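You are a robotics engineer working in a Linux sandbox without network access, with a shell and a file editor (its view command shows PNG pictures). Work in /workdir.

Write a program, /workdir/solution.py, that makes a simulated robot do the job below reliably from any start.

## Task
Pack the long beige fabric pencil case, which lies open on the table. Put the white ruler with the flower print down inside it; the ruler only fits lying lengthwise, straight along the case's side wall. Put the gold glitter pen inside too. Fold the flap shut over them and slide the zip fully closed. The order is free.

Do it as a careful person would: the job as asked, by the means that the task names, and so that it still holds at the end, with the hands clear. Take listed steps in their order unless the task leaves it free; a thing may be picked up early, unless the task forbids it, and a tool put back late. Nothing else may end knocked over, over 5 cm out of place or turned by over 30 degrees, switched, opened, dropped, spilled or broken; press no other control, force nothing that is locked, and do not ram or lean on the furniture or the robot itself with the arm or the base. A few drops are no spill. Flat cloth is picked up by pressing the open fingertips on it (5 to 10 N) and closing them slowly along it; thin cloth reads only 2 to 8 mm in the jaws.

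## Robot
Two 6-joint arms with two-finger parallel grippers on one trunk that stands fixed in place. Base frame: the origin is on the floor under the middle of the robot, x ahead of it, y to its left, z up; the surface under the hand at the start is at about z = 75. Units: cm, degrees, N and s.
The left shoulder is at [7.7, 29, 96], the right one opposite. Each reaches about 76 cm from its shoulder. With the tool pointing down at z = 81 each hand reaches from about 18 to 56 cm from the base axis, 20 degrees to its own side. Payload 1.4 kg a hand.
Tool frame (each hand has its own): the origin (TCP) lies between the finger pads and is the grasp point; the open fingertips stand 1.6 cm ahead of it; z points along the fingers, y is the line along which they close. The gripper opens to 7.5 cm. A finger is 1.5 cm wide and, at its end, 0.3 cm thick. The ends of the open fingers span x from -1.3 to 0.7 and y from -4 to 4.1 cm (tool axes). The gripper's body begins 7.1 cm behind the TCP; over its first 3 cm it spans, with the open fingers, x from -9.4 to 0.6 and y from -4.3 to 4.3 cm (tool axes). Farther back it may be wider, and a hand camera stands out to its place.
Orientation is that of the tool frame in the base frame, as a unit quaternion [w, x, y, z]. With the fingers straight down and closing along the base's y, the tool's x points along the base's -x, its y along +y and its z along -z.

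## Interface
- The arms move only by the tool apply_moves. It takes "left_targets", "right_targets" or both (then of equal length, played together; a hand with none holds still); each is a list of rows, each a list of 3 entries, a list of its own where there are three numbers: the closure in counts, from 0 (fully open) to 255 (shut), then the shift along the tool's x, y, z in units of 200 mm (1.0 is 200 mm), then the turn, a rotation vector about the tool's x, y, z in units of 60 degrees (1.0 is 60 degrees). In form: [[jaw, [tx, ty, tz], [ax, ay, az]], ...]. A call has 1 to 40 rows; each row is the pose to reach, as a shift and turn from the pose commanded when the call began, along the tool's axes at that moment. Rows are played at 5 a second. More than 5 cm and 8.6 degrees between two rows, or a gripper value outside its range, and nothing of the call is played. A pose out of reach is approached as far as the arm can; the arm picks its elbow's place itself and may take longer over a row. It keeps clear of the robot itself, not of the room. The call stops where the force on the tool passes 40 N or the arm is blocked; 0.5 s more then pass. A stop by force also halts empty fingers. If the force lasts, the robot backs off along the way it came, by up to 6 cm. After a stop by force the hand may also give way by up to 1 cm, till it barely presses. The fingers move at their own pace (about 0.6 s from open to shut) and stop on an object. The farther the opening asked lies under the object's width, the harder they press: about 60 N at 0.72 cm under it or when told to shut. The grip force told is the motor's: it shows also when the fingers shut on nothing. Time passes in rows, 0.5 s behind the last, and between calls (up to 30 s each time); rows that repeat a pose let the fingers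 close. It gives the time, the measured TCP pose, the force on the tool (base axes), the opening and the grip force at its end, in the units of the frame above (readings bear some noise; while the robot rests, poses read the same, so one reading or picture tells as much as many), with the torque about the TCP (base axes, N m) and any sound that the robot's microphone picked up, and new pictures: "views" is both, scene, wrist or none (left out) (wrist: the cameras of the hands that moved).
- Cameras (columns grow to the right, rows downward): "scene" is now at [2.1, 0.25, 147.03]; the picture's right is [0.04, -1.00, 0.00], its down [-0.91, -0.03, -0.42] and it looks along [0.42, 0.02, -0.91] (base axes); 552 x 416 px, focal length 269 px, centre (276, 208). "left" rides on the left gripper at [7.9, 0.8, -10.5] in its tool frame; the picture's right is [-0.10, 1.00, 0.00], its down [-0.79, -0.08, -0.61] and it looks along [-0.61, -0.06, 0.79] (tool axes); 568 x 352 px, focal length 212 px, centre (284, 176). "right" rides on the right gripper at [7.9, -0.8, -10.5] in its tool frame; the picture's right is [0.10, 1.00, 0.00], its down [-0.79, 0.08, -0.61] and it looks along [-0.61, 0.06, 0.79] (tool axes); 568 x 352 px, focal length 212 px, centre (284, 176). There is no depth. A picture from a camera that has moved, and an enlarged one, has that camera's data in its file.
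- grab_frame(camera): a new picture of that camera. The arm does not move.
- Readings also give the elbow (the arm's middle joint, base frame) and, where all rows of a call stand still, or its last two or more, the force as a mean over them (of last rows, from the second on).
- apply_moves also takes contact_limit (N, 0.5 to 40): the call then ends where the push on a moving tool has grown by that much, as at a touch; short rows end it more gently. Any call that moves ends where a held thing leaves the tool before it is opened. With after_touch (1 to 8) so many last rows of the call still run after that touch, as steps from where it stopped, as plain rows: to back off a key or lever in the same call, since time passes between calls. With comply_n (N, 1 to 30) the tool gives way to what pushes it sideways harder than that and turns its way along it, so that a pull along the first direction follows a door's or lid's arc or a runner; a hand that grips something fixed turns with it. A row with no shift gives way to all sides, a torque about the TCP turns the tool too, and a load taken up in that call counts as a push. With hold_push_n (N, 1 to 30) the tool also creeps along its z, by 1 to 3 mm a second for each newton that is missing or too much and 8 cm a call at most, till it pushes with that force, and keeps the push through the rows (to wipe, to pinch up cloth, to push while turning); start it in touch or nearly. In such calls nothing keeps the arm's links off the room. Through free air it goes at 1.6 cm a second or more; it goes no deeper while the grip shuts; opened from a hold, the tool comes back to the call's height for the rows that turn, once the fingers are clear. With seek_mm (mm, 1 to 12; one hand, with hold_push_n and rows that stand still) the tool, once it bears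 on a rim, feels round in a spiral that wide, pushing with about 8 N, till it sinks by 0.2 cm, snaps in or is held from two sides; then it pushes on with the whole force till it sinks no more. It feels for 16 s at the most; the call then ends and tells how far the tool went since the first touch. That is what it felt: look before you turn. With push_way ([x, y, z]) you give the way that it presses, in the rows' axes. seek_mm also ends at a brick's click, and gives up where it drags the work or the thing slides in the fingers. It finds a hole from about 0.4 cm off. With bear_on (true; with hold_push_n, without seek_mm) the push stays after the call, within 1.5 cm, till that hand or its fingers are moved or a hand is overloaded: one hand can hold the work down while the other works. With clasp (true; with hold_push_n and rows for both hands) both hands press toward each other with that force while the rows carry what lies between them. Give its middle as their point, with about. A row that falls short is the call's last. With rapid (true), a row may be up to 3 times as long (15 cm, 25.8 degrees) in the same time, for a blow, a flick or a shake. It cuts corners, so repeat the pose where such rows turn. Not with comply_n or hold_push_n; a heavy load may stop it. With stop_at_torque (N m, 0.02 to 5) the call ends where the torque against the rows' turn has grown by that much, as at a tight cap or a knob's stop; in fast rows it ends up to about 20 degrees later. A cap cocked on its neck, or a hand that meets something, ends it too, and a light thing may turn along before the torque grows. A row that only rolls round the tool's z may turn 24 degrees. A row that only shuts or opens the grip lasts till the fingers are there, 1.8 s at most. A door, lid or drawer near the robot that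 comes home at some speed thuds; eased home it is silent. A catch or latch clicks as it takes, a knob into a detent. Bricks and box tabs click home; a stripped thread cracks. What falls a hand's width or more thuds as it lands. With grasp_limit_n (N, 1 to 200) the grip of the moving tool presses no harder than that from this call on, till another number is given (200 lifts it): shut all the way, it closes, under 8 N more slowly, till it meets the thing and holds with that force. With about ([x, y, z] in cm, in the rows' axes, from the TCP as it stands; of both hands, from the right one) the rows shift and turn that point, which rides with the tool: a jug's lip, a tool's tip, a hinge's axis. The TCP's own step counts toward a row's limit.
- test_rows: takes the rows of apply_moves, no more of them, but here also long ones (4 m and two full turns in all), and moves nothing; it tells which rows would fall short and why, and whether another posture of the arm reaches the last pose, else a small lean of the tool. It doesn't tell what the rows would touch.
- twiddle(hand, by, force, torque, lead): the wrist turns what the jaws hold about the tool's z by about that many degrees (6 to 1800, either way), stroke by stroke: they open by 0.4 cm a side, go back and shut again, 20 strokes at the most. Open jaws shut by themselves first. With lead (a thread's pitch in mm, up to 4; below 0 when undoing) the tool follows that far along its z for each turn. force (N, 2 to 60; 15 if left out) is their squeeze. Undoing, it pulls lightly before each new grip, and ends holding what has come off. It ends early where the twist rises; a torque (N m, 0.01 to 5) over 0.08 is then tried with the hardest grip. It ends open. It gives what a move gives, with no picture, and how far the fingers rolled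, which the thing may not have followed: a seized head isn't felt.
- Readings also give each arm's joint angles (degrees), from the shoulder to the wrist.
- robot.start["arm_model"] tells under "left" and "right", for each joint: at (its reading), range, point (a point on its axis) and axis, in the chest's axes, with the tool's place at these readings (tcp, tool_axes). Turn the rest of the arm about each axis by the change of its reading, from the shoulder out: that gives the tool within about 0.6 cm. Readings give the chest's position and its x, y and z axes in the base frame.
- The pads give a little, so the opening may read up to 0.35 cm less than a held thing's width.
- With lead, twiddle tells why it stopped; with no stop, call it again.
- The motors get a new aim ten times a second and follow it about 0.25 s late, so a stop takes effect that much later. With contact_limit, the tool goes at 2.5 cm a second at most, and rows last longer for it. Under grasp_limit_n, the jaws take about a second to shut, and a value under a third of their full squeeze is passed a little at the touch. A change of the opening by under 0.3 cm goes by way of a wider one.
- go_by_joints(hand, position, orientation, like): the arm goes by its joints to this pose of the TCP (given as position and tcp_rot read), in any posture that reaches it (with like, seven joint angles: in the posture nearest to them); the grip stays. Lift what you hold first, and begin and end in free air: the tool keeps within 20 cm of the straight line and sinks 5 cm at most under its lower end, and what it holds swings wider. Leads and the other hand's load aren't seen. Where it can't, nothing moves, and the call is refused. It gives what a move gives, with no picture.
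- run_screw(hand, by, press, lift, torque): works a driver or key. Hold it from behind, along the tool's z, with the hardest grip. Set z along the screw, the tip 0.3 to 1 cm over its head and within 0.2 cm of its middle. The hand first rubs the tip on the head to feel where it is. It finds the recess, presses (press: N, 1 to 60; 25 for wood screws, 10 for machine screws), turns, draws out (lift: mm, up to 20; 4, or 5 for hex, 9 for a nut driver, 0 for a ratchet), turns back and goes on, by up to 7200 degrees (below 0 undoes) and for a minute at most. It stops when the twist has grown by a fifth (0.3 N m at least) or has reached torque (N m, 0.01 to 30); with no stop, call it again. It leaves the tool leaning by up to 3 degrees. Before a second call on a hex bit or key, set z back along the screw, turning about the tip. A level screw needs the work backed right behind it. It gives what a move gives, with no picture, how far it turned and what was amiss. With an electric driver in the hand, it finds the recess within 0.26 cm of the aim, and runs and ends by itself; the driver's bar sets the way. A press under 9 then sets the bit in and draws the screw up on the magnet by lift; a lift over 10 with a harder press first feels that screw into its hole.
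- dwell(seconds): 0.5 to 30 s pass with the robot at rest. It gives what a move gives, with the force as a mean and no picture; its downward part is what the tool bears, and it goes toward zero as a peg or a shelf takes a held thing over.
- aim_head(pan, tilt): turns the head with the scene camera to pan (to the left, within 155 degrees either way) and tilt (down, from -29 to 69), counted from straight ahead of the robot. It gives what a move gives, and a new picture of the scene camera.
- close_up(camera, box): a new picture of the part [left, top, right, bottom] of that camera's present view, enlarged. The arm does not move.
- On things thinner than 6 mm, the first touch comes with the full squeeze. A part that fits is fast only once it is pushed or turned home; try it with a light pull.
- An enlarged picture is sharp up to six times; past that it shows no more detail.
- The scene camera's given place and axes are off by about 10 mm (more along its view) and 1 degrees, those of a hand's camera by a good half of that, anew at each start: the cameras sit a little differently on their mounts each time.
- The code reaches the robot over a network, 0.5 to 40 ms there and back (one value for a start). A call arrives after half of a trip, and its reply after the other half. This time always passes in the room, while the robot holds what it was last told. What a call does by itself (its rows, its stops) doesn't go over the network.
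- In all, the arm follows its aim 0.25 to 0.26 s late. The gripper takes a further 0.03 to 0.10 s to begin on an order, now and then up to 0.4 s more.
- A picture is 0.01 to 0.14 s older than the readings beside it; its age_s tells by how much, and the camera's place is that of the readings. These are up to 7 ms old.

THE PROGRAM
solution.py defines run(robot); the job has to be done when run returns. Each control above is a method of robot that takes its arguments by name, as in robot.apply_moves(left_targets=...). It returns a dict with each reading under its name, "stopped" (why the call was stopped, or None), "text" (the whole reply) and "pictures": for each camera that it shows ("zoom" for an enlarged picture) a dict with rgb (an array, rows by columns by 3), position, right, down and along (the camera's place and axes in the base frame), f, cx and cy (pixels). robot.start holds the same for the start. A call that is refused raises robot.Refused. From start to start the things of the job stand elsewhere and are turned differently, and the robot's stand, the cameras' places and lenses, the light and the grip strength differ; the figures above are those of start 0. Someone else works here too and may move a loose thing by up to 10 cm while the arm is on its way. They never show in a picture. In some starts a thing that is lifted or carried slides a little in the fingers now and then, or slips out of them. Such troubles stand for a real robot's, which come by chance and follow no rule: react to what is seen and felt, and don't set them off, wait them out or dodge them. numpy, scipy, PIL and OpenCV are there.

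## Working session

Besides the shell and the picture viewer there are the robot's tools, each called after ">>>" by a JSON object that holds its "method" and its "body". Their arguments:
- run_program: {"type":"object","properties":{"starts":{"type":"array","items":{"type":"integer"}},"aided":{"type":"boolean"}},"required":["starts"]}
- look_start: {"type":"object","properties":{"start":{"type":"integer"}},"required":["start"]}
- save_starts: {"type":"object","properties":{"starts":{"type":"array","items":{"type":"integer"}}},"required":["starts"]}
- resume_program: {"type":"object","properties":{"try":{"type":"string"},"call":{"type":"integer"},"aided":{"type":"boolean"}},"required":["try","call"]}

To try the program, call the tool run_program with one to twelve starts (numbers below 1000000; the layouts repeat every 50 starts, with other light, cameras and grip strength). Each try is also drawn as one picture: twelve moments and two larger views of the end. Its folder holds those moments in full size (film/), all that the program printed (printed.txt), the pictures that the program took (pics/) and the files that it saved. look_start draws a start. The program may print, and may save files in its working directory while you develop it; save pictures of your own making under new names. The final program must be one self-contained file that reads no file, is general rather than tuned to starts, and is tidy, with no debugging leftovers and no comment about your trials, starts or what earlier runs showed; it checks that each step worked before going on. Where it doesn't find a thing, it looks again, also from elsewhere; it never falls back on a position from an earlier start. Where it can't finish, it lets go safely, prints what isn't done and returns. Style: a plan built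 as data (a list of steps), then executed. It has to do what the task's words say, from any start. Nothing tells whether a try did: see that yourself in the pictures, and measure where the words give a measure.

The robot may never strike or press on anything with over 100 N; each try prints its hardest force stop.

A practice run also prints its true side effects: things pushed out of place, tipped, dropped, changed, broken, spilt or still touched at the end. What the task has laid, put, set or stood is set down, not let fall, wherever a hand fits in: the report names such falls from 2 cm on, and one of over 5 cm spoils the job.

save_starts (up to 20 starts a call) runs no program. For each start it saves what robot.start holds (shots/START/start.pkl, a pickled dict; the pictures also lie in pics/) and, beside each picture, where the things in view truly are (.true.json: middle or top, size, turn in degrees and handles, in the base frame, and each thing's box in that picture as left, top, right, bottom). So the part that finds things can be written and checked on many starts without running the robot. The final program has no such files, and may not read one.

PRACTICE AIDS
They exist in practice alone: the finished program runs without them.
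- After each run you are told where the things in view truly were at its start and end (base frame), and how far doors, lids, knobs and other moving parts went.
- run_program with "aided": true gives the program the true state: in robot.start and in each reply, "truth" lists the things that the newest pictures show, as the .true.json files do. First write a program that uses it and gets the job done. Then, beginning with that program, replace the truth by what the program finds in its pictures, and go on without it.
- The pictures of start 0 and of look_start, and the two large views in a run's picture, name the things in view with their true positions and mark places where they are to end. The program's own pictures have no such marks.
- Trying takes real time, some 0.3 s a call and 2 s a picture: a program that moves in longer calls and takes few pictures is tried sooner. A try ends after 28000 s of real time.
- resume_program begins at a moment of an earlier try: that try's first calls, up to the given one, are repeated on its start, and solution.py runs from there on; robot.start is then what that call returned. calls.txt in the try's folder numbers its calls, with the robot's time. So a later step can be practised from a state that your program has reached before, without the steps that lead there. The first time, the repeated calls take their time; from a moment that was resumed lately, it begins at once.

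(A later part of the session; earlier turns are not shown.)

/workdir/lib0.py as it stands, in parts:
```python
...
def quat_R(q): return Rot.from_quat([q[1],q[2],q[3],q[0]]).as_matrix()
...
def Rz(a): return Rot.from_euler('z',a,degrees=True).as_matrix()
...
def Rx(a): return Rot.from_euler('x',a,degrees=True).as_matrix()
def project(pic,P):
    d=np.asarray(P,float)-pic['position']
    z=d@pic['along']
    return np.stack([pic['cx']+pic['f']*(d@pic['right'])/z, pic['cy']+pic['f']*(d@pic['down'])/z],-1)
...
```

>>> {"method": "run_program", "body": {"starts": [0], "aided": true}}

```text
start 0: the program ran to its end; ended at 17 s after 21 calls; force stops 0; side effects: none; picture: runs/005_start0/film.png
truly, at the start (base frame, cm): floral ruler middle [36.7, 27.3, 75.1], turned -14.0 degrees; pencil case top [33.3, 1.5, 75.3], turned -76.0 degrees; glitter pen middle [46.1, -27.7, 75.6], turned 6.0 degrees; pencil case flap middle [30.2, 0.7, 78.9], turned to 110.0 degrees (shut 0.0, open 110.0); pencil case zip middle [31.5, 8.9, 79.5], slid to 16.0 (shut 0.0, open 16.0); key ring middle [35.6, -9.4, 76.9], turned to -0.2 degrees (shut -5.0, open 110.0); pencil case middle [33.3, 1.5, 77.0], turned -76.0 degrees; zebra bookmark middle [58.3, -17.2, 76.5], turned -90.0 degrees; bird bookmark middle [60.2, -11.6, 76.5], turned -90.0 degrees; wrapped craft mat middle [58.1, -28.9, 75.1], turned -91.0 degrees; wrapped notebook middle [62.4, -15.1, 75.8], turned -90.0 degrees; tape dispenser middle [66.0, 11.5, 78.6], turned -4.0 degrees; pencil middle [64.2, -23.4, 75.4], turned -180.0 degrees; bear sticky note pack middle [57.6, -38.0, 75.2], turned -90.0 degrees; glue tape roller middle [64.8, -28.3, 75.7], turned -90.0 degrees; heart corner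 bookmark middle [68.1, -18.6, 76.6], turned -90.0 degrees
truly, at the end (base frame, cm): floral ruler middle [36.7, 27.3, 75.1], turned -14.0 degrees; pencil case top [33.3, 1.5, 75.3], turned -76.0 degrees; glitter pen middle [46.1, -27.7, 75.6], turned 6.0 degrees; pencil case flap middle [30.2, 0.7, 78.9], turned to 110.0 degrees (shut 0.0, open 110.0); pencil case zip middle [31.5, 8.9, 79.5], slid to 16.0 (shut 0.0, open 16.0); pen button middle [38.8, -28.5, 75.5], slid to -0.0 (shut 0.0, open 0.4); wrapped craft mat middle [58.1, -28.9, 75.1], turned -91.0 degrees; zebra bookmark middle [58.3, -17.2, 76.5], turned -90.0 degrees; bear sticky note pack middle [57.6, -38.0, 75.2], turned -90.0 degrees; key ring middle [35.6, -9.4, 76.9], turned to -0.2 degrees (shut -5.0, open 110.0); pencil middle [64.2, -23.4, 75.4], turned -180.0 degrees; glue tape roller middle [64.8, -28.3, 75.7], turned -90.0 degrees; rubber stamp middle [55.0, 44.0, 78.9], turned -90.0 degrees; wrapped notebook middle [62.4, -15.1, 75.8], turned -90.0 degrees; bird bookmark middle [60.2, -11.6, 76.5], turned -90.0 degrees; pencil case middle [33.3, 1.5, 77.0], turned -76.0 degrees
truly, parts that move: pencil case flap turns from 0 (shut) to 110 (open) degrees: 110 at the start, 110 to 110 on the way, 110 at the end; pencil case zip slides from 0 (shut) to 160 (open) mm: 160 at the start, 160 to 160 on the way, 160 at the end; key ring turns from -5 (shut) to 110 (open) degrees: -0.2 at the start, -0.2 to -0.2 on the way, -0.2 at the end; pen button slides from 0 (shut) to 4 (open) mm: -0 at the start, -0 to -0 on the way, -0 at the end; letter scale tare button slides from 0 (shut) to 2 (open) mm: -0 at the start, -0 to -0 on the way, -0 at the end
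n: [0.0, -0.03, 95.99]
chest axes: [[1.0, 0.0, 0.0], [0.0, 1.0, 0.0], [0.0, 0.0, 1.0]]
head pan, tilt: [2.1, 65.0]
[225, 82, 335, 151] {'position': array([30.37,  2.22, 95.39]), 'right': array([-0.9881,  0.1534,  0.0036]), 'down': array([0.1238, 0.7833, 0.6092]), 'along': array([ 0.0907,  0.6024, -0.793 ]), 'f': 1081.1, 'cx': 304.4, 'cy': 479.5, 'age_s': 0.043, 'rgb': (352, 568, 3)}
t: 15.7
left_position: [41.6, 25.02, 88.15]
left_tcp_rot: [0.002, 0.149, 0.989, 0.001]
left_ft_force: [-4.1, -0.8, -1.7]
left_ft_torque: [0.0, -0.02, 0.05]
left_finger_gap: 7.5
left_finger_force: 0.0
left_joint angles: [9.0, 31.5, 0.0, 86.9, 61.4, 90.1, -8.1]
left_elbow: [21.58, 27.47, 118.55]
right_position: [30.03, -28.14, 98.03]
right_tcp_rot: [-0.004, 0.001, 1.0, 0.0]
right_ft_force: [2.9, 0.1, 0.6]
right_ft_torque: [-0.06, 0.03, 0.01]
right_finger_gap: 7.49
right_finger_force: 0.0
right_joint angles: [3.7, 3.1, 0.0, 101.4, 75.9, 90.0, 3.8]
right_elbow: [9.43, -29.93, 122.18]
left joints allow a turn about the tool's z of: [110.0, -130.0]
chest position: [0.0, -0.03, 95.99]
chest axes: [[1.0, 0.0, 0.0], [0.0, 1.0, 0.0], [0.0, 0.0, 1.0]]
head pan, tilt: [2.1, 65.0]
[186, 0, 386, 107] {'position': array([34.13, 28.04, 98.53]), 'right': array([0.386 , 0.9225, 0.0019]), 'down': array([ 0.7266, -0.3053,  0.6155]), 'along': array([ 0.5684, -0.2363, -0.7881]), 'f': 601.8, 'cx': 278.3, 'cy': 499.8, 'age_s': 0.046, 'rgb': (352, 568, 3)}
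t: 17.4
left_position: [41.6, 25.02, 88.13]
left_tcp_rot: [0.002, 0.149, 0.989, 0.001]
left_ft_force: [-3.5, -0.1, -0.9]
left_ft_torque: [0.04, 0.04, 0.03]
left_finger_gap: 7.5
left_finger_force: 0.1
left_joint angles: [9.0, 31.5, 0.0, 86.8, 61.4, 90.1, -8.1]
left_elbow: [21.58, 27.47, 118.55]
right_position: [43.76, -27.15, 88.39]
right_tcp_rot: [0.002, 0.0, 1.0, 0.001]
right_ft_force: [-7.1, -0.8, -1.2]
right_ft_torque: [-0.03, 0.02, -0.03]
right_finger_gap: 7.49
right_finger_force: 0.1
right_joint angles: [3.9, 35.8, 0.0, 79.2, 64.8, 90.0, 3.8]
right_elbow: [23.66, -28.74, 117.32]
right joints allow a turn about the tool's z of: [120.0, -120.0]
chest position: [0.0, -0.03, 95.99]
chest axes: [[1.0, 0.0, 0.0], [0.0, 1.0, 0.0], [0.0, 0.0, 1.0]]
head pan, tilt: [2.1, 65.0]
[177, 60, 377, 183] {'position': array([ 35.91, -27.95,  98.83]), 'right': array([-9.810e-02,  9.952e-01, -1.000e-04]), 'down': array([0.7847, 0.0774, 0.6151]), 'along': array([ 0.6121,  0.0603, -0.7884]), 'f': 601.8, 'cx': 303.9, 'cy': 330.8, 'age_s': 0.031, 'rgb': (352, 568, 3)}
```

```bash
cd /workdir/runs/005_start0; ls . pics film; cat calls.txt; grep -v -E "^(right_|chest|head|left_elbow|left_finger)" printed.txt | cut -c1-300
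```

```text
.:
calls.txt
film
film.png
pics
printed.txt
solution.py

film:
00_0s.png
01_0s.png
02_7s.png
03_7s.png
04_7s.png
05_12s.png
06_12s.png
07_17s.png
08_17s.png
09_17s.png
10_17s.png
11_17s.png

pics:
000_left.json
000_left.png
000_right.json
000_right.png
000_scene.json
000_scene.png
001_zoom.json
001_zoom.png
003_left.json
003_left.png
004_left.json
004_left.png
005_zoom.json
005_zoom.png
007_left.json
007_left.png
008_zoom.json
008_zoom.png
011_left.json
011_left.png
012_zoom.json
012_zoom.png
016_left.json
016_left.png
017_zoom.json
017_zoom.png
019_left.json
019_left.png
020_zoom.json
020_zoom.png
023_right.json
023_right.png
024_zoom.json
024_zoom.png
1 0.1 s close_up
2 1.4 s apply_moves
3 2.5 s apply_moves
4 2.6 s grab_frame
5 2.6 s close_up
6 3.5 s apply_moves
7 3.6 s grab_frame
8 3.6 s close_up
9 6.6 s apply_moves
10 6.6 s grab_frame
11 6.6 s close_up
12 9.6 s apply_moves
13 12.3 s apply_moves
14 12.3 s grab_frame
15 12.4 s close_up
16 15.7 s apply_moves
17 15.8 s grab_frame
18 15.8 s close_up
19 17.4 s apply_moves
20 17.4 s grab_frame
21 17.4 s close_up
dict_keys(['stopped', 'text', 't', 'left_position', 'left_tcp_rot', 'left_ft_force', 'left_ft_torque', 'left_finger_gap', 'left_finger_force', 'left_joint angles', 'left_elbow', 'right_position', 'right_tcp_rot', 'right_ft_force', 'right_ft_torque', 'right_finger_gap', 'right_finger_force', 'right_j
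[{'name': 'floral ruler', 'centre': [36.7, 27.3, 75.1], 'size': [3.1, 16.4, 0.2], 'yaw': -14.0, 'tilt': 0, 'foot_top_z': [75.0, 75.2]}, {'name': 'pencil case', 'top': [33.3, 1.5, 75.3], 'size': [17.0, 3.8], 'yaw': -76.0}, {'name': 'glitter pen', 'centre': [46.1, -27.7, 75.6], 'size': [13.7, 1.1, 1.2
5.94 times; it has an f, cx and cy of its own dict_keys(['stopped', 'text', '5.94 times; it has an f, cx and cy of its own', 'truth', 'pictures']) {'position': array([  2.1 ,   0.25, 147.03]), 'right': array([ 0.0373, -0.9993,  0.    ]), 'down': array([-0.9056, -0.0338, -0.4229]), 'along': array([ 0
t: 1.4
left_position: [31.1, 12.3, 98.13]
left_tcp_rot: [0.003, 0.001, 1.0, 0.003]
left_ft_force: [-0.4, 1.2, -0.2]
left_ft_torque: [-0.04, 0.03, -0.02]
left_joint angles: [31.2, 15.7, 0.0, 86.3, 77.9, 90.4, 31.0]
right joints allow a turn about the tool's z of: [120.0, -130.0]
t: 2.5
left_position: [37.73, 8.04, 90.09]
left_tcp_rot: [0.002, 0.002, 1.0, 0.003]
left_ft_force: [-5.7, 4.3, -1.7]
left_ft_torque: [0.02, 0.02, -0.02]
left_joint angles: [31.4, 35.4, 0.0, 76.1, 68.5, 90.4, 31.2]
left joints allow a turn about the tool's z of: [150.0, -80.0]
[226, 6, 336, 74] {'position': array([ 29.68,   8.78, 100.51]), 'right': array([0.1009, 0.9949, 0.0049]), 'down': array([ 0.7841, -0.0826,  0.615 ]), 'along': array([ 0.6123, -0.0583, -0.7885]), 'f': 1094.3, 'cx': 299.5, 'cy': 878.3, 'age_s': 0.033, 'rgb': (352, 568, 3)}
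t: 3.5
left_position: [36.25, 2.86, 88.26]
left_tcp_rot: [0.004, -0.121, 0.993, -0.004]
left_ft_force: [-4.8, 4.1, 0.4]
left_ft_torque: [0.03, -0.03, -0.11]
left_joint angles: [37.1, 37.8, 0.0, 76.3, 65.2, 90.0, 51.0]
left joints allow a turn about the tool's z of: [170.0, -60.0]
[125, 0, 425, 169] {'position': array([28.19,  1.75, 98.66]), 'right': array([-0.1448,  0.9894, -0.0086]), 'down': array([0.776 , 0.119 , 0.6194]), 'along': array([ 0.6138,  0.0831, -0.785 ]), 'f': 401.2, 'cx': 301.0, 'cy': 333.2, 'age_s': 0.048, 'rgb': (352, 568, 3)}
t: 6.6
left_position: [31.52, 10.09, 84.74]
left_tcp_rot: [-0.005, 0.612, 0.791, -0.001]
left_ft_force: [4.6, -3.6, -1.1]
left_ft_torque: [0.04, 0.05, 0.04]
left_joint angles: [42.2, 25.8, 0.0, 103.9, 50.8, 89.9, -33.3]
left joints allow a turn about the tool's z of: [80.0, -160.0]
[228, 118, 338, 186] {'position': array([30.27, 17.89, 95.22]), 'right': array([ 0.9879,  0.1551, -0.0065]), 'down': array([ 0.127 , -0.7837,  0.6081]), 'along': array([ 0.0892, -0.6016, -0.7938]), 'f': 1094.3, 'cx': 289.2, 'cy': 299.9, 'age_s': 0.02, 'rgb': (352, 568, 3)}
t: 12.3
left_position: [31.64, 10.09, 84.94]
left_tcp_rot: [-0.003, -0.687, 0.727, 0.001]
left_ft_force: [1.9, -2.2, 0.2]
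left_ft_torque: [0.09, 0.04, 0.06]
left_joint angles: [30.8, 14.1, 0.0, 119.8, 46.3, 89.7, 117.6]
left hand out of reach, approached as far as the arm can: row 11 (row 11: joint 6 at its end (1 is at the shoulder); short by 0.1 cm and 10.0 degrees)
left joints allow a turn about the tool's z of: [240.0, 0.0]
[225, 82, 335, 151] {'position': array([30.37,  2.22, 95.39]), 'right': array([-0.9881,  0.1534,  0.0036]), 'down': array([0.1238, 0.7833, 0.6092]), 'along': array([ 0.0907,  0.6024, -0.793 ]), 'f': 1081.1, 'cx': 304.4, 'cy': 479.5, 'age_s': 0.043, 'rgb': (352, 568, 3)}
t: 15.7
left_position: [41.6, 25.02, 88.15]
left_tcp_rot: [0.002, 0.149, 0.989, 0.001]
left_ft_force: [-4.1, -0.8, -1.7]
left_ft_torque: [0.0, -0.02, 0.05]
left_joint angles: [9.0, 31.5, 0.0, 86.9, 61.4, 90.1, -8.1]
left joints allow a turn about the tool's z of: [110.0, -130.0]
[186, 0, 386, 107] {'position': array([34.13, 28.04, 98.53]), 'right': array([0.386 , 0.9225, 0.0019]), 'down': array([ 0.7266, -0.3053,  0.6155]), 'along': array([ 0.5684, -0.2363, -0.7881]), 'f': 601.8, 'cx': 278.3, 'cy': 499.8, 'age_s': 0.046, 'rgb': (352, 568, 3)}
t: 17.4
left_position: [41.6, 25.02, 88.13]
left_tcp_rot: [0.002, 0.149, 0.989, 0.001]
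left_ft_force: [-3.5, -0.1, -0.9]
left_ft_torque: [0.04, 0.04, 0.03]
left_joint angles: [9.0, 31.5, 0.0, 86.8, 61.4, 90.1, -8.1]
right joints allow a turn about the tool's z of: [120.0, -120.0]
[177, 60, 377, 183] {'position': array([ 35.91, -27.95,  98.83]), 'right': array([-9.810e-02,  9.952e-01, -1.000e-04]), 'down': array([0.7847, 0.0774, 0.6151]), 'along': array([ 0.6121,  0.0603, -0.7884]), 'f': 601.8, 'cx': 303.9, 'cy': 330.8, 'age_s': 0.031, 'rgb': (352, 568, 3)}
```

View /workdir/runs/005_start0/film.png

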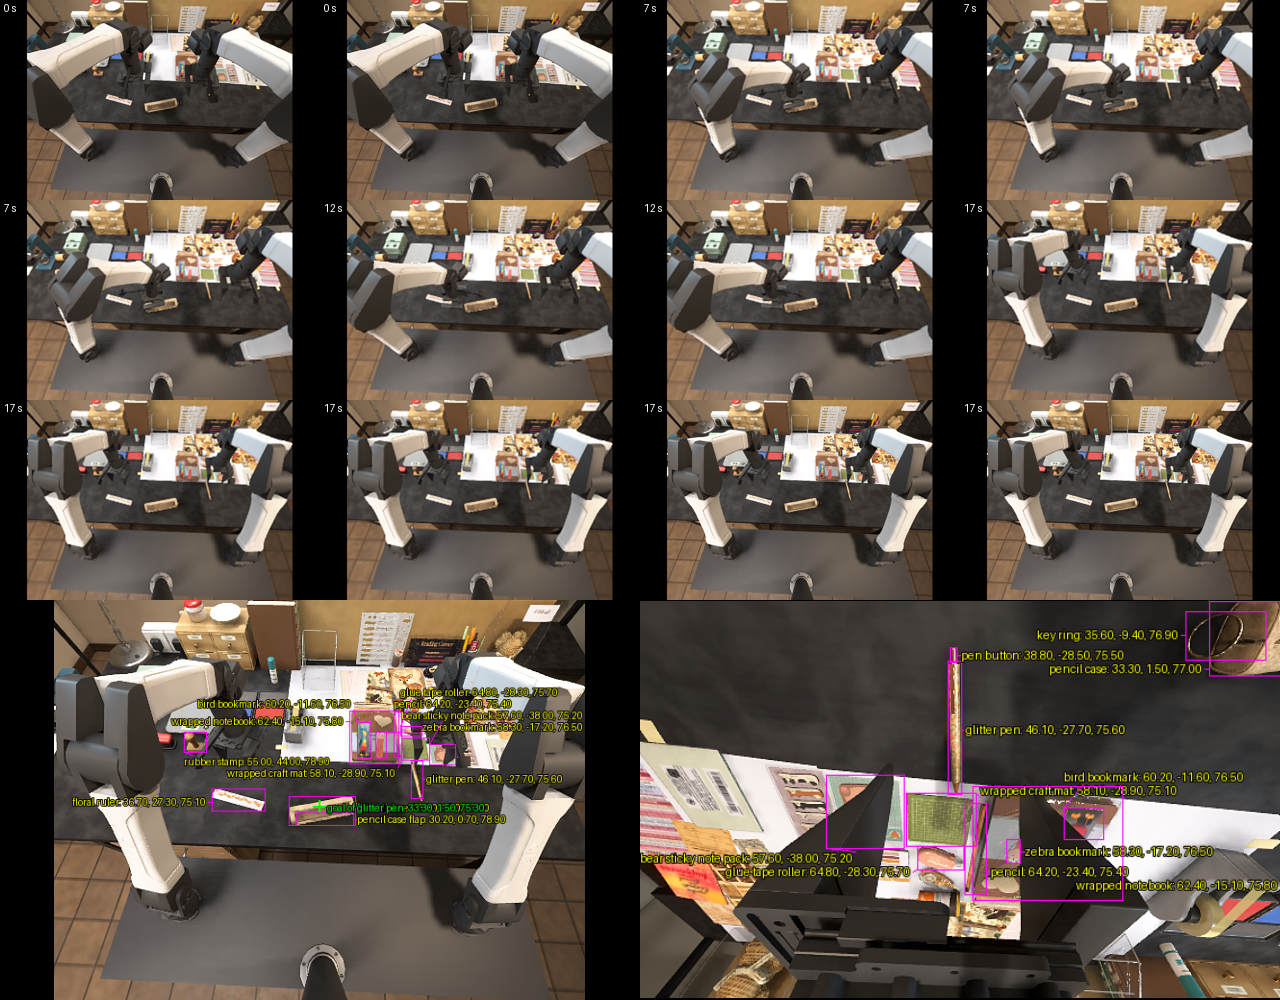

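```bash
cd /workdir; cat > mont.py <<'E'
import sys,cv2,numpy as np
out=sys.argv[1]; cols=int(sys.argv[2]); ims=[cv2.imread(f) for f in sys.argv[3:]]
h=max(i.shape[0] for i in ims); w=max(i.shape[1] for i in ims)
rows=(len(ims)+cols-1)//cols
M=np.zeros((rows*h,cols*w,3),np.uint8)
for k,(i,f) in enumerate(zip(ims,sys.argv[3:])):
    i=i.copy(); cv2.putText(i,f.split('/')[-1][:-4],(3,12),0,0.45,(0,255,0),1)
    M[k//cols*h:k//cols*h+i.shape[0],k%cols*w:k%cols*w+i.shape[1]]=i
cv2.imwrite(out,M)
E
python3 mont.py m.png 2 runs/005_start0/pics/*zoom.png runs/005_start0/pics/011_left.png
```

```text
(no output)
```

View /workdir/m.png

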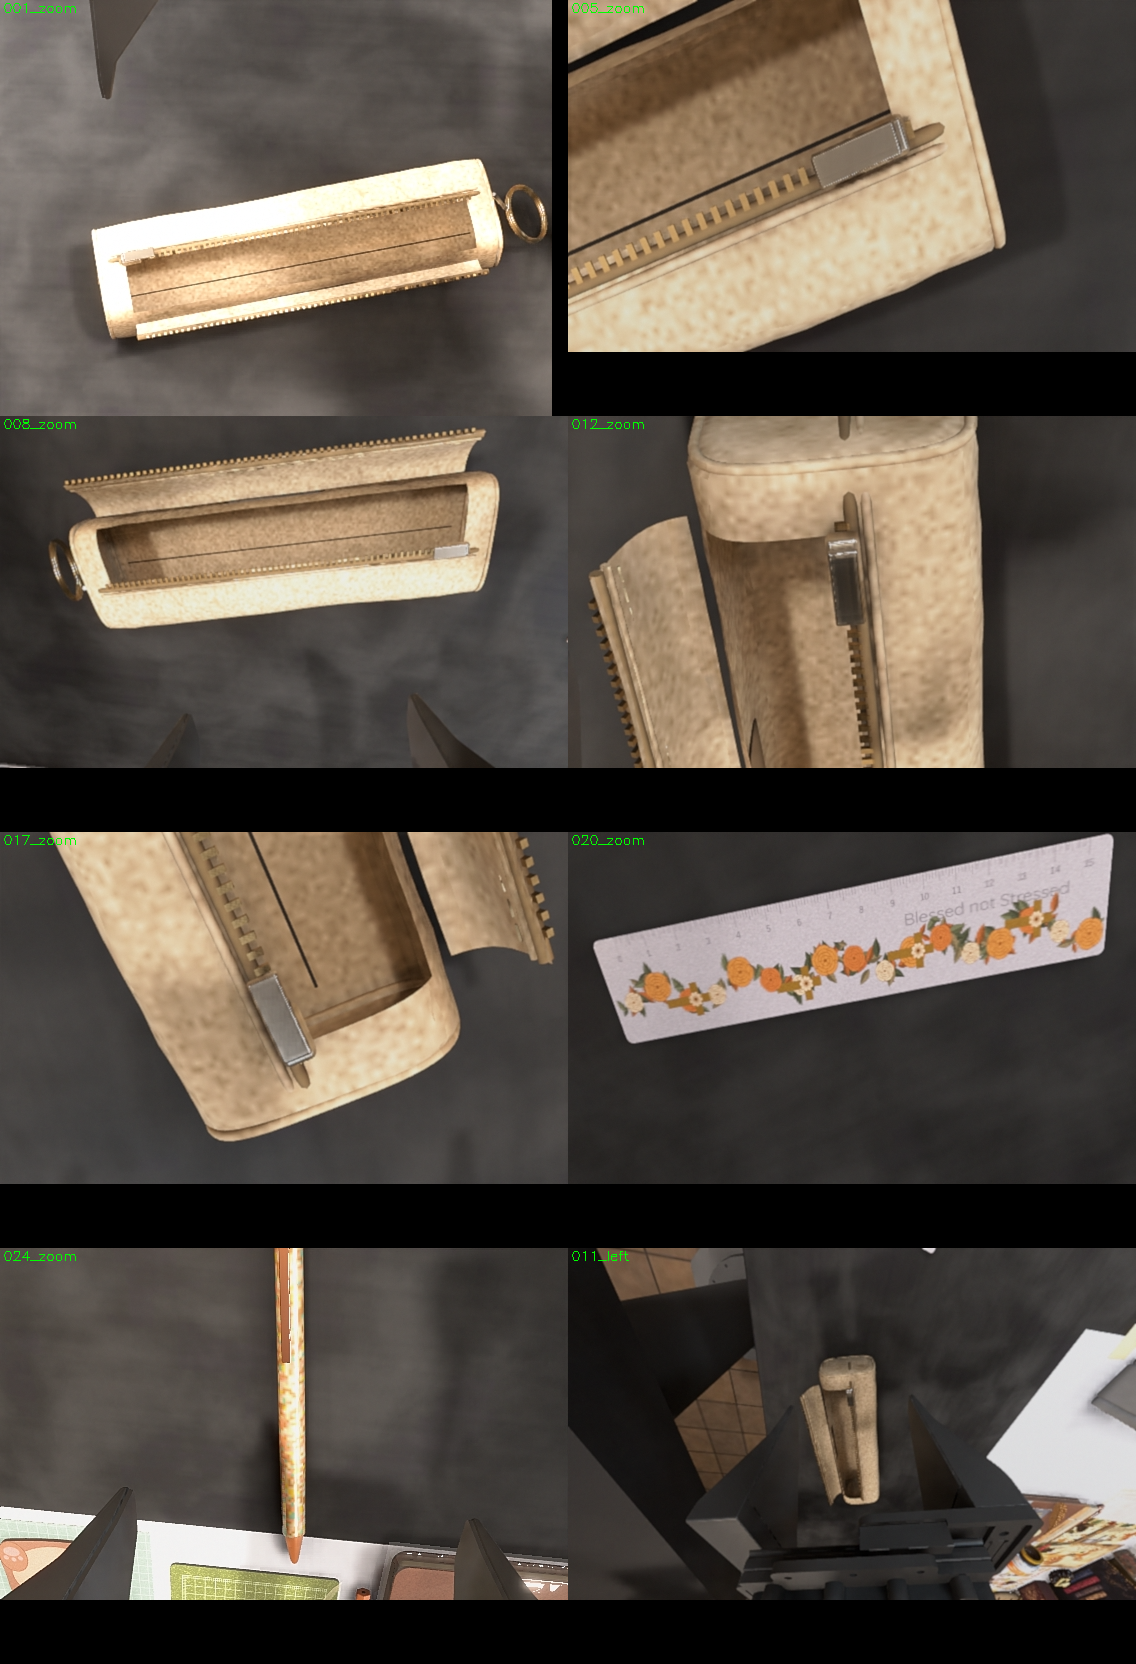

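```bash
cd /workdir; cat > ov.py <<'E'
import sys,cv2,json,numpy as np
from lib0 import *
def load(f):
    d=json.load(open(f[:-4]+'.json')); d={k:(np.array(v) if isinstance(v,list) else v) for k,v in d.items()}
    d['rgb']=cv2.imread(f)[:,:,::-1].copy(); return d
def box(c,size,yaw):
    P=np.array([[x,y,z] for x in(-1,1) for y in(-1,1) for z in(-1,1)])*np.array(size)/2
    P=P@Rz(yaw).T+c
    return [(P[i],P[j]) for i in range(8) for j in range(i) if bin(i^j).count('1')==1]
if __name__=='__main__':
  ims=[]
  for f in ['001_zoom','004_left','007_left','011_left','016_left','019_left']:
    p=load(f'runs/005_start0/pics/{f}.png'); im=p['rgb'][:352,:,::-1].copy()
    for a,b in box([33.3,1.5,77],[18.4,4.7,4],-76)+box([36.7,27.3,75.1],[3.1,16.4,.2],-14):
        if (a-p['position'])@p['along']>1 and (b-p['position'])@p['along']>1:
            cv2.line(im,tuple((project(p,a)*16).astype(int)),tuple((project(p,b)*16).astype(int)),(0,255,0),1,cv2.LINE_AA,4)
    cv2.imwrite(f'/tmp/o_{f}.png',im)
E
python3 ov.py; python3 mont.py m.png 2 /tmp/o_*.png
python3 - <<'E'
import pickle,cv2,numpy as np
from lib0 import *
ims=[]
for s in range(50):
    p=pickle.load(open(f'shots/{s}/start.pkl','rb'))['pictures']['scene']
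    X,Y=np.meshgrid(np.arange(75,18,-0.4),np.arange(45,-45,-0.4),indexing='ij')
    uv=project(p,np.stack([X,Y,0*X+75.5],-1)).astype(np.float32)
    im=cv2.remap(p['rgb'],uv[...,0],uv[...,1],cv2.INTER_LINEAR)[:,:,::-1].copy()
    cv2.putText(im,str(s),(3,135),0,0.5,(0,255,0),1); ims.append(im)
ims+= [0*ims[0]]*4
cv2.imwrite('m2.png',np.vstack([np.hstack(ims[i*6:i*6+6]) for i in range(9)]))
E
```

```text
(no output)
```

View /workdir/m.png

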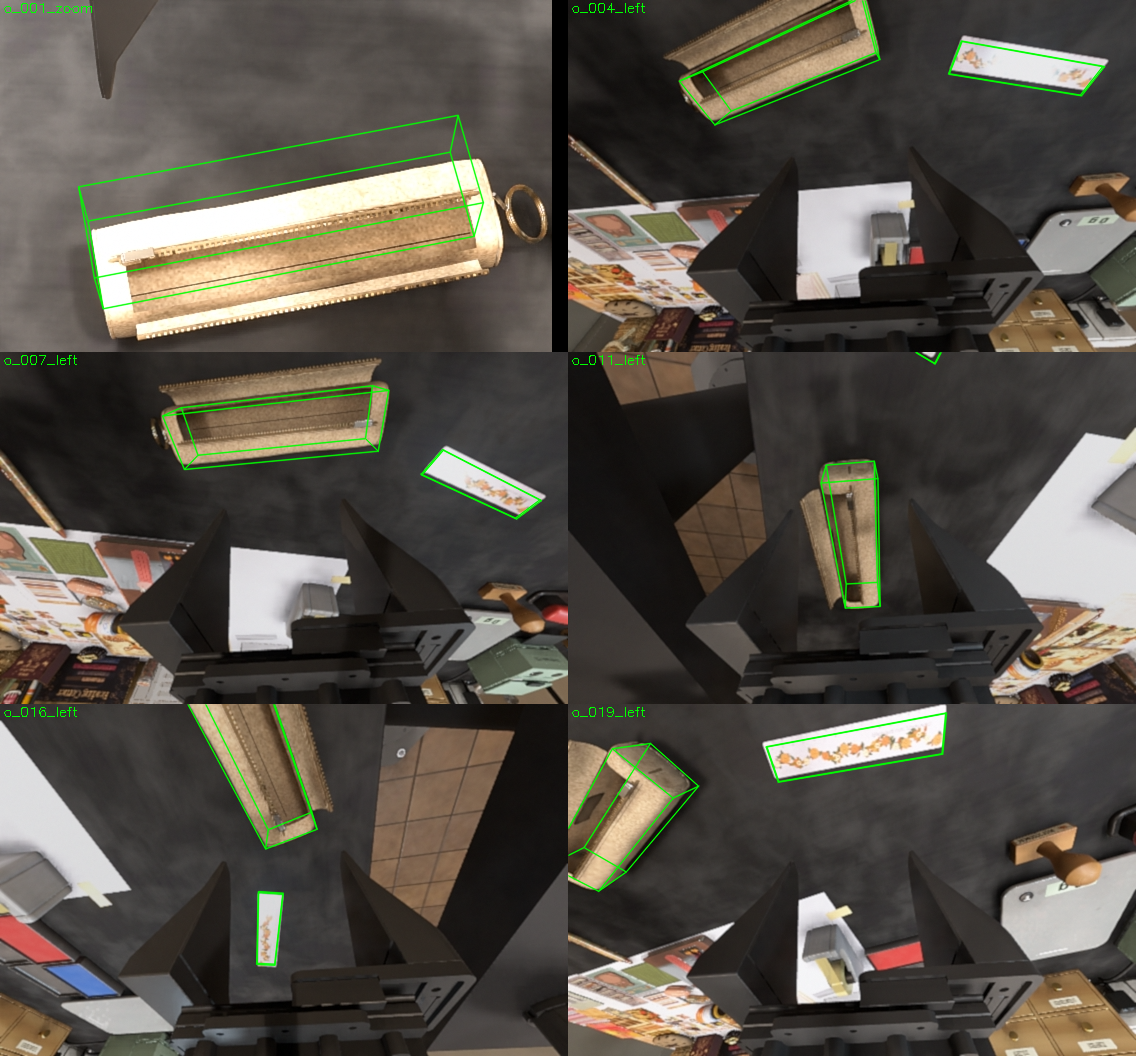

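View /workdir/m2.png

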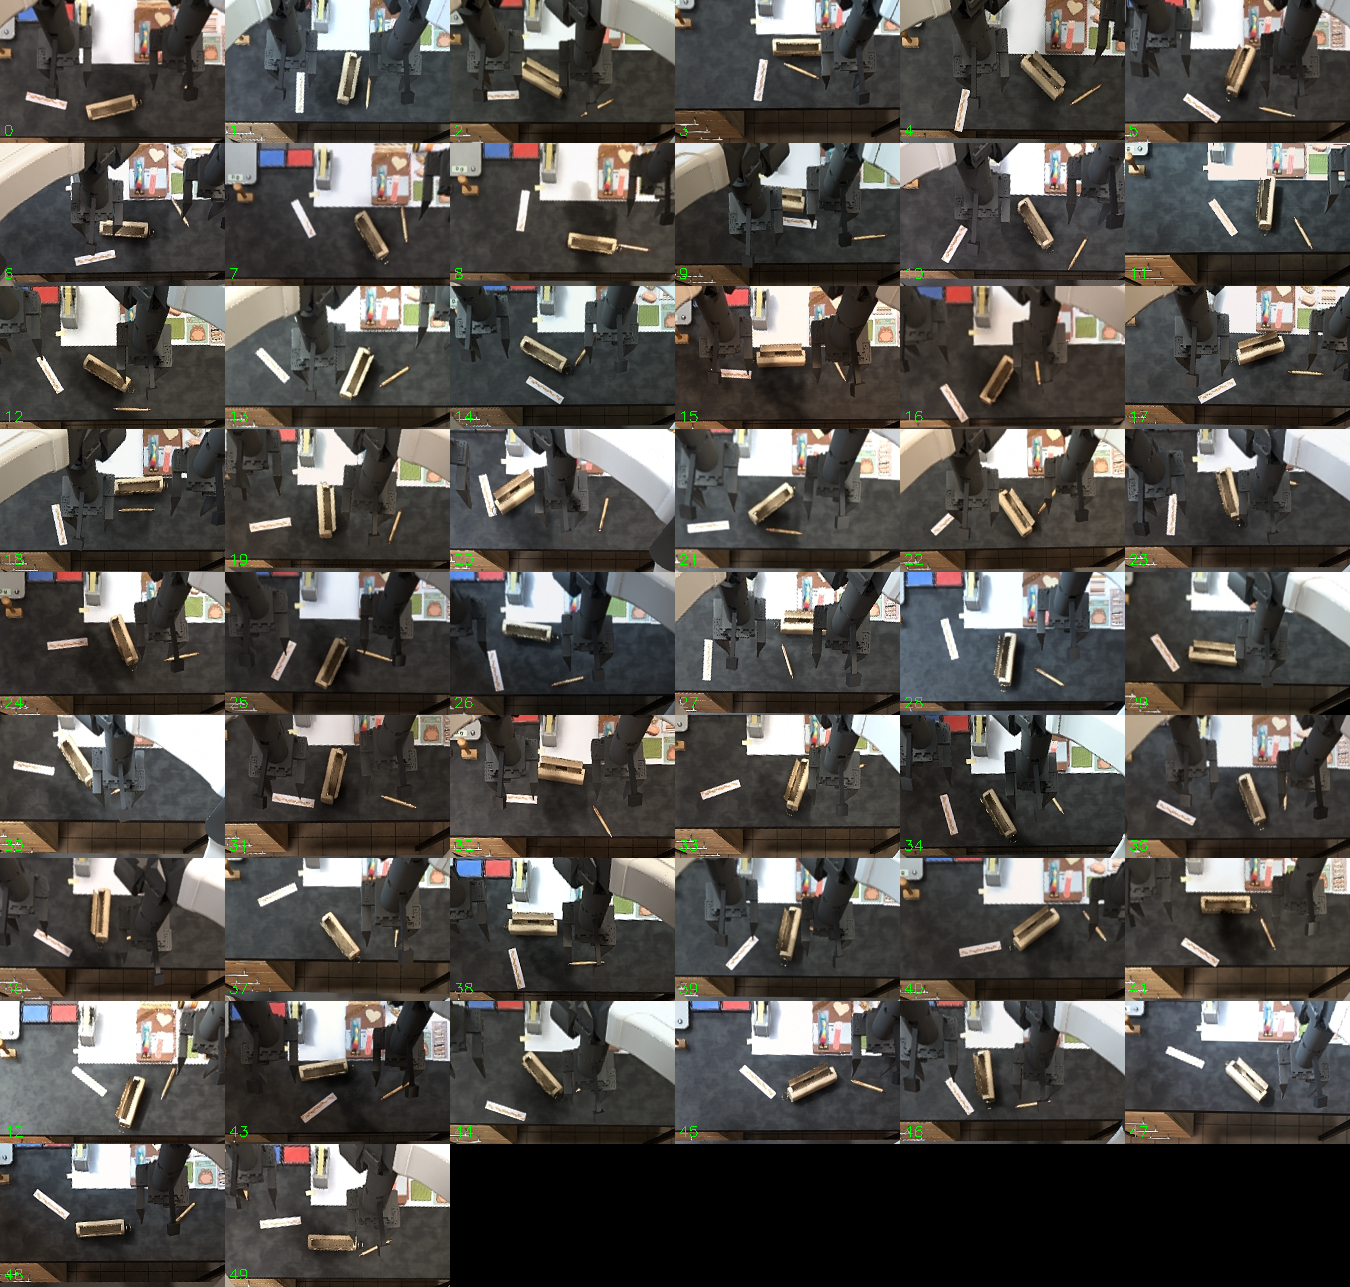

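```bash
cd /workdir; python3 - <<'E'
import pickle,numpy as np
from lib0 import *
for s in [0,4,7,30,42]:
  S=pickle.load(open(f'shots/{s}/start.pkl','rb'))
  for side in ['left','right']:
    m=S['arm_model'][side]; P=np.array(m['point']);A=np.array(m['axis']);T=np.array(m['tool_axes']);t=np.array(m['tcp'])
    print(s,side,m['at'],'base',P[0],'r2',np.linalg.norm((P[1]-P[0])[:2]).round(2),np.linalg.norm(P[3]-P[1]).round(2),np.linalg.norm(P[4]-P[3]).round(2),'j4,j5,j6 in tool',[(T@(P[k]-t)).round(2).tolist() for k in(4,5,6)],(T@A[6]).round(3), S[side+'_position'], t)
    d=P[3]-P[1]; e=P[4]-P[3]
    h=np.array([np.cos(np.radians(m['at'][0])),np.sin(np.radians(m['at'][0]))*(-1 if side=='left' else 1),0])
    print('   upper from vert',np.degrees(np.arctan2(d@h,d[2])).round(2),'fore from vert',np.degrees(np.arctan2(e@h,e[2])).round(2), A[5])
  print(S['chest position'],S['head pan, tilt'],{k:(v['f'],v['rgb'].shape) for k,v in S['pictures'].items()})
  for side in ['left','right']:
    p=S['pictures'][side]; R=quat_R(S[side+'_tcp_rot']); print((R.T@(p['position']-S[side+'_position'])).round(2),(R.T@p['along']).round(3),(R.T@p['right']).round(3))
E
```

```text
0 left [31.16, 15.72, 0.0, 86.29, 77.92, 90.36, 31.02] base [ 6.   30.   -4.09] r2 2.0 26.4 25.22 j4,j5,j6 in tool [[-4.41, 0.04, -24.02], [-7.78, -2.03, -16.63], [-4.4, 0.0, -13.09]] [ 0.  0. -1.] [31.1, 12.3, 98.14] [31.09 12.3   2.14]
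   upper from vert 15.72 fore from vert 88.25 [ 0.8557 -0.5174  0.0013]
0 right [29.09, 11.94, 0.0, 91.05, 76.72, 89.68, 28.99] base [  6.   -30.    -4.09] r2 2.0 26.4 25.22 j4,j5,j6 in tool [[-4.39, 0.03, -24.03], [-7.85, 1.91, -16.63], [-4.4, 0.0, -13.1]] [ 0. -0.  1.] [30.22, -13.98, 98.12] [ 30.22 -13.97   2.13]
   upper from vert 11.94 fore from vert 89.23 [-0.8738 -0.4862 -0.0053]
[0.0, -0.03, 95.99] [2.1, 65.0] {'scene': (268.6, (416, 552, 3)), 'right': (211.9, (352, 568, 3)), 'left': (211.9, (352, 568, 3))}
[  8.05   0.76 -10.45] [-0.61  -0.062  0.79 ] [-0.098  0.995  0.002]
[  7.85  -0.83 -10.46] [-0.61   0.058  0.791] [0.097 0.995 0.001]
4 left [43.76, 16.1, 0.0, 85.71, 77.9, 90.27, 43.6] base [ 6.   30.   -4.09] r2 2.0 26.41 25.22 j4,j5,j6 in tool [[-4.42, 0.02, -24.03], [-7.26, -2.72, -16.63], [-4.4, 0.0, -13.1]] [ 0. -0. -1.] [26.68, 6.08, 98.16] [26.68  6.1   2.17]
   upper from vert 16.1 fore from vert 88.05 [ 0.7222 -0.6917  0.0052]
4 right [5.23, 12.26, 0.0, 90.77, 77.59, 89.57, 5.24] base [  6.   -30.    -4.09] r2 2.0 26.4 25.23 j4,j5,j6 in tool [[-4.39, 0.06, -24.03], [-8.33, 0.37, -16.63], [-4.4, 0.0, -13.1]] [ 0. -0.  1.] [34.01, -26.91, 98.15] [ 34.02 -26.91   2.14]
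   upper from vert 12.26 fore from vert 89.27 [-0.9958 -0.0912  0.0109]
[-0.0, 0.01, 95.98] [-21.9, 68.8] {'scene': (241.4, (416, 552, 3)), 'right': (211.9, (352, 568, 3)), 'left': (211.9, (352, 568, 3))}
[  7.86   0.88 -10.43] [-0.609 -0.06   0.791] [-0.097  0.995  0.001]
[  8.02  -0.78 -10.44] [-0.61   0.059  0.79 ] [0.097 0.995 0.001]
7 left [-20.79, 5.91, 0.0, 98.24, 75.76, 90.76, -20.51] base [ 6.   30.   -4.09] r2 2.0 26.4 25.23 j4,j5,j6 in tool [[-4.36, 0.09, -24.03], [-8.09, 1.38, -16.63], [-4.4, -0.0, -13.11]] [ 0. -0. -1.] [29.55, 40.84, 98.06] [29.55 40.83  2.07]
   upper from vert 5.9 fore from vert 90.39 [0.9349 0.355  0.0015]
7 right [9.36, 4.74, 0.0, 90.24, 85.18, 89.54, 9.28] base [  6.   -30.    -4.09] r2 2.0 26.4 25.22 j4,j5,j6 in tool [[-4.39, 0.06, -24.03], [-8.3, 0.64, -16.63], [-4.4, 0.0, -13.1]] [-0.  0.  1.] [30.24, -25.15, 102.16] [ 30.23 -25.15   6.15]
   upper from vert 4.75 fore from vert 81.22 [-0.9867 -0.1627  0.0029]
[0.01, 0.0, 96.01] [-10.5, 68.8] {'scene': (213.8, (416, 552, 3)), 'right': (211.9, (352, 568, 3)), 'left': (211.9, (352, 568, 3))}
[  8.01   0.77 -10.45] [-0.611 -0.059  0.79 ] [-0.097  0.995 -0.001]
[  7.91  -0.86 -10.43] [-0.61   0.061  0.79 ] [ 0.098  0.995 -0.001]
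30 left [-45.48, 3.94, 0.0, 100.54, 75.12, 90.72, -45.34] base [ 6.   30.   -4.09] r2 1.99 26.4 25.22 j4,j5,j6 in tool [[-4.34, 0.06, -24.03], [-7.18, 2.8, -16.63], [-4.4, 0.0, -13.1]] [-0. -0. -1.] [21.93, 50.94, 98.0] [21.93 50.96  2.01]
   upper from vert 3.96 fore from vert 90.73 [0.7012 0.7129 0.0071]
30 right [47.4, 23.69, 0.0, 75.42, 80.54, 89.57, 47.33] base [  6.   -30.    -4.09] r2 2.0 26.4 25.23 j4,j5,j6 in tool [[-4.36, 0.05, -24.03], [-7.07, 2.91, -16.63], [-4.39, 0.0, -13.1]] [-0. -0.  1.] [27.16, -2.03, 98.2] [27.16 -2.03  2.2 ]
   upper from vert 23.69 fore from vert 85.36 [-0.6768 -0.7361 -0.0061]
[0.01, -0.01, 96.01] [12.5, 62.6] {'scene': (273.5, (416, 552, 3)), 'right': (211.9, (352, 568, 3)), 'left': (211.9, (352, 568, 3))}
[  7.84   0.69 -10.44] [-0.611 -0.06   0.79 ] [-0.099  0.995 -0.001]
[  7.91  -0.7  -10.44] [-0.611  0.058  0.789] [0.095 0.995 0.   ]
42 left [-26.58, 6.08, 0.0, 88.83, 84.88, 90.45, -26.6] base [ 6.   30.   -4.09] r2 2.0 26.4 25.23 j4,j5,j6 in tool [[-4.38, 0.05, -24.02], [-7.93, 1.77, -16.63], [-4.4, -0.01, -13.1]] [-0.  0. -1.] [28.21, 43.44, 102.11] [28.2  43.46  6.11]
   upper from vert 6.08 fore from vert 81.15 [0.8943 0.4475 0.0037]
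42 right [15.04, 11.77, 0.0, 91.3, 76.95, 89.51, 15.03] base [  6.   -30.    -4.09] r2 2.0 26.4 25.22 j4,j5,j6 in tool [[-4.39, 0.07, -24.03], [-8.22, 1.03, -16.63], [-4.41, 0.01, -13.1]] [-0.  0.  1.] [33.04, -21.43, 98.13] [ 33.04 -21.41   2.13]
   upper from vert 11.77 fore from vert 89.32 [-9.658e-01 -2.595e-01  4.000e-04]
[0.01, -0.01, 95.99] [-20.1, 68.8] {'scene': (211.6, (416, 552, 3)), 'right': (211.9, (352, 568, 3)), 'left': (211.9, (352, 568, 3))}
[  7.87   0.7  -10.42] [-0.609 -0.06   0.791] [-0.099  0.995 -0.   ]
[  7.9   -0.69 -10.41] [-0.611  0.059  0.79 ] [0.097 0.995 0.   ]
```

```bash
cd /workdir; cat >> lib0.py <<'E'

def ik(side,p,R):
    """joint angles (heading, shoulder, elbow, pitch, yaw, roll) and margin"""
    base=np.array([6.,30. if side=='left' else -30.,96.])
    W=np.asarray(p,float)+R@np.array([-4.4,0,-16.63])-base
    psi=np.arctan2(W[1],W[0]); h=np.array([np.cos(psi),np.sin(psi),0]); n=np.array([-h[1],h[0],0])
    z=R[:,2]; yaw=np.degrees(np.arcsin(np.clip(z@n,-1,1))); th=np.arctan2(z@h,z[2])%(2*np.pi)
    r=W@h-2-7.4*np.sin(th); zz=W[2]-7.4*np.cos(th); d=np.hypot(r,zz)
    cb=(d*d-26.4**2-25.22**2)/(2*26.4*25.22); bend=np.arccos(np.clip(cb,-1,1))
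    a2=np.arctan2(r,zz)-np.arctan2(25.22*np.sin(bend),26.4+25.22*np.cos(bend))
    q2=np.degrees(a2); q3=np.degrees(bend)+13.76; q4=np.degrees(th)-q2-q3
    a5=h*np.cos(th)-np.array([0,0,1])*np.sin(th)
    roll=np.degrees(np.arctan2(R[:,1]@a5,R[:,0]@a5))
    m=min((51.62-d)*5,88-abs(q4),88-abs(yaw),118-abs(roll),175-q3)
    return np.array([np.degrees(psi),q2,q3,q4,yaw,roll]),m
def unit(v): v=np.asarray(v,float); return v/np.linalg.norm(v)
CAM={'left':(np.array([7.9,.8,-10.45]),np.array([[-.098,.995,0],[-.786,-.078,-.613],[-.61,-.06,.79]]).T),
     'right':(np.array([7.9,-.8,-10.45]),np.array([[.098,.995,0],[-.786,.078,-.613],[-.61,.06,.79]]).T)}
def lookat(side,cam,target,spin,up=18):
    a=unit(np.array(target)-cam); r=unit(np.cross([0.,0.001,-1],a)) if abs(a[2])<.99 else unit(np.cross([1,0,0],a))
    Rc=np.stack([r,np.cross(a,r),a],1)@Rz(spin)@Rx(-up)
    u,s_,vt=np.linalg.svd(CAM[side][1]); R=Rc@(u@vt).T
    return cam-R@CAM[side][0],R
def zoom(robot,cam,P,w,pic=None):
    pic=pic or robot.grab_frame(camera=cam)['pictures'][cam]
    H,W=pic['rgb'].shape[:2]
    u,v=project(pic,P); h=w*H/W
    l=int(np.clip(u-w/2,0,W-w)); t=int(np.clip(v-h/2,0,H-h))
    return robot.close_up(camera=cam,box=[l,t,int(l+w),int(t+h)])['pictures']['zoom']
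E
python3 - <<'E'
import pickle
from lib0 import *
S=pickle.load(open('shots/0/start.pkl','rb'))
for s in ['left','right']: print(ik(s,S[s+'_position'],quat_R(S[s+'_tcp_rot']))[0].round(1),S[s+'_joint angles'])
c=np.array([33.3,1.5,78.]);Rc=Rz(-76)
for side in ['left','right']:
  for el in [90,60,35,15]:
    for az in range(0,360,45):
        d=Rc@Rz(az)@np.array([np.cos(np.radians(el)),0,np.sin(np.radians(el))])
        best=[]
        for spin in range(0,360,15):
            p,R=lookat(side,c+20*d,c,spin); q,m=ik(side,p,R)
            low=min((p+R@np.array(v))[2] for v in [(0,4,1.6),(0,-4,1.6),(-9.4,4.3,-7),(-9.4,-4.3,-7),(-8,4,-24),(-8,-4,-24),(10,0,-10)])
            if low>80.5: best.append((round(m),spin))
        print(side,el,az,max(best) if best else None,end=' | ')
        if el==90: break
    print()
E
```

```text
[-31.2  15.8  86.2  78.    0.4  31.1] [31.2, 15.7, 0.0, 86.3, 77.9, 90.4, 31.0]
[ 29.1  11.9  91.1  76.7   0.3 -29. ] [29.1, 11.9, 0.0, 91.0, 76.7, 89.7, 29.0]
left 90 0 (35, 150) | 
left 60 0 (9, 105) | left 60 45 (-1, 135) | left 60 90 (15, 165) | left 60 135 (38, 195) | left 60 180 (57, 225) | left 60 225 (56, 135) | left 60 270 (43, 165) | left 60 315 (22, 60) | 
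left 35 0 (-24, 135) | left 35 45 (-36, 165) | left 35 90 (-12, 180) | left 35 135 (35, 180) | left 35 180 (55, 165) | left 35 225 (49, 225) | left 35 270 (42, 180) | left 35 315 (-5, 195) | 
left 15 0 (-47, 195) | left 15 45 (-49, 210) | left 15 90 (-41, 180) | left 15 135 (16, 180) | left 15 180 (35, 165) | left 15 225 (26, 210) | left 15 270 (32, 195) | left 15 315 (-30, 180) | 
right 90 0 (31, 210) | 
right 60 0 (47, 150) | right 60 45 (25, 180) | right 60 90 (1, 90) | right 60 135 (-2, 240) | right 60 180 (13, 285) | right 60 225 (30, 180) | right 60 270 (52, 210) | right 60 315 (60, 120) | 
right 35 0 (53, 180) | right 35 45 (7, 180) | right 35 90 (-33, 180) | right 35 135 (-36, 210) | right 35 180 (-29, 180) | right 35 225 (18, 180) | right 35 270 (58, 165) | right 35 315 (50, 225) | 
right 15 0 (36, 165) | right 15 45 (-23, 180) | right 15 90 (-47, 180) | right 15 135 (-57, 195) | right 15 180 (-43, 180) | right 15 225 (2, 165) | right 15 270 (40, 165) | right 15 315 (24, 195) | 
```

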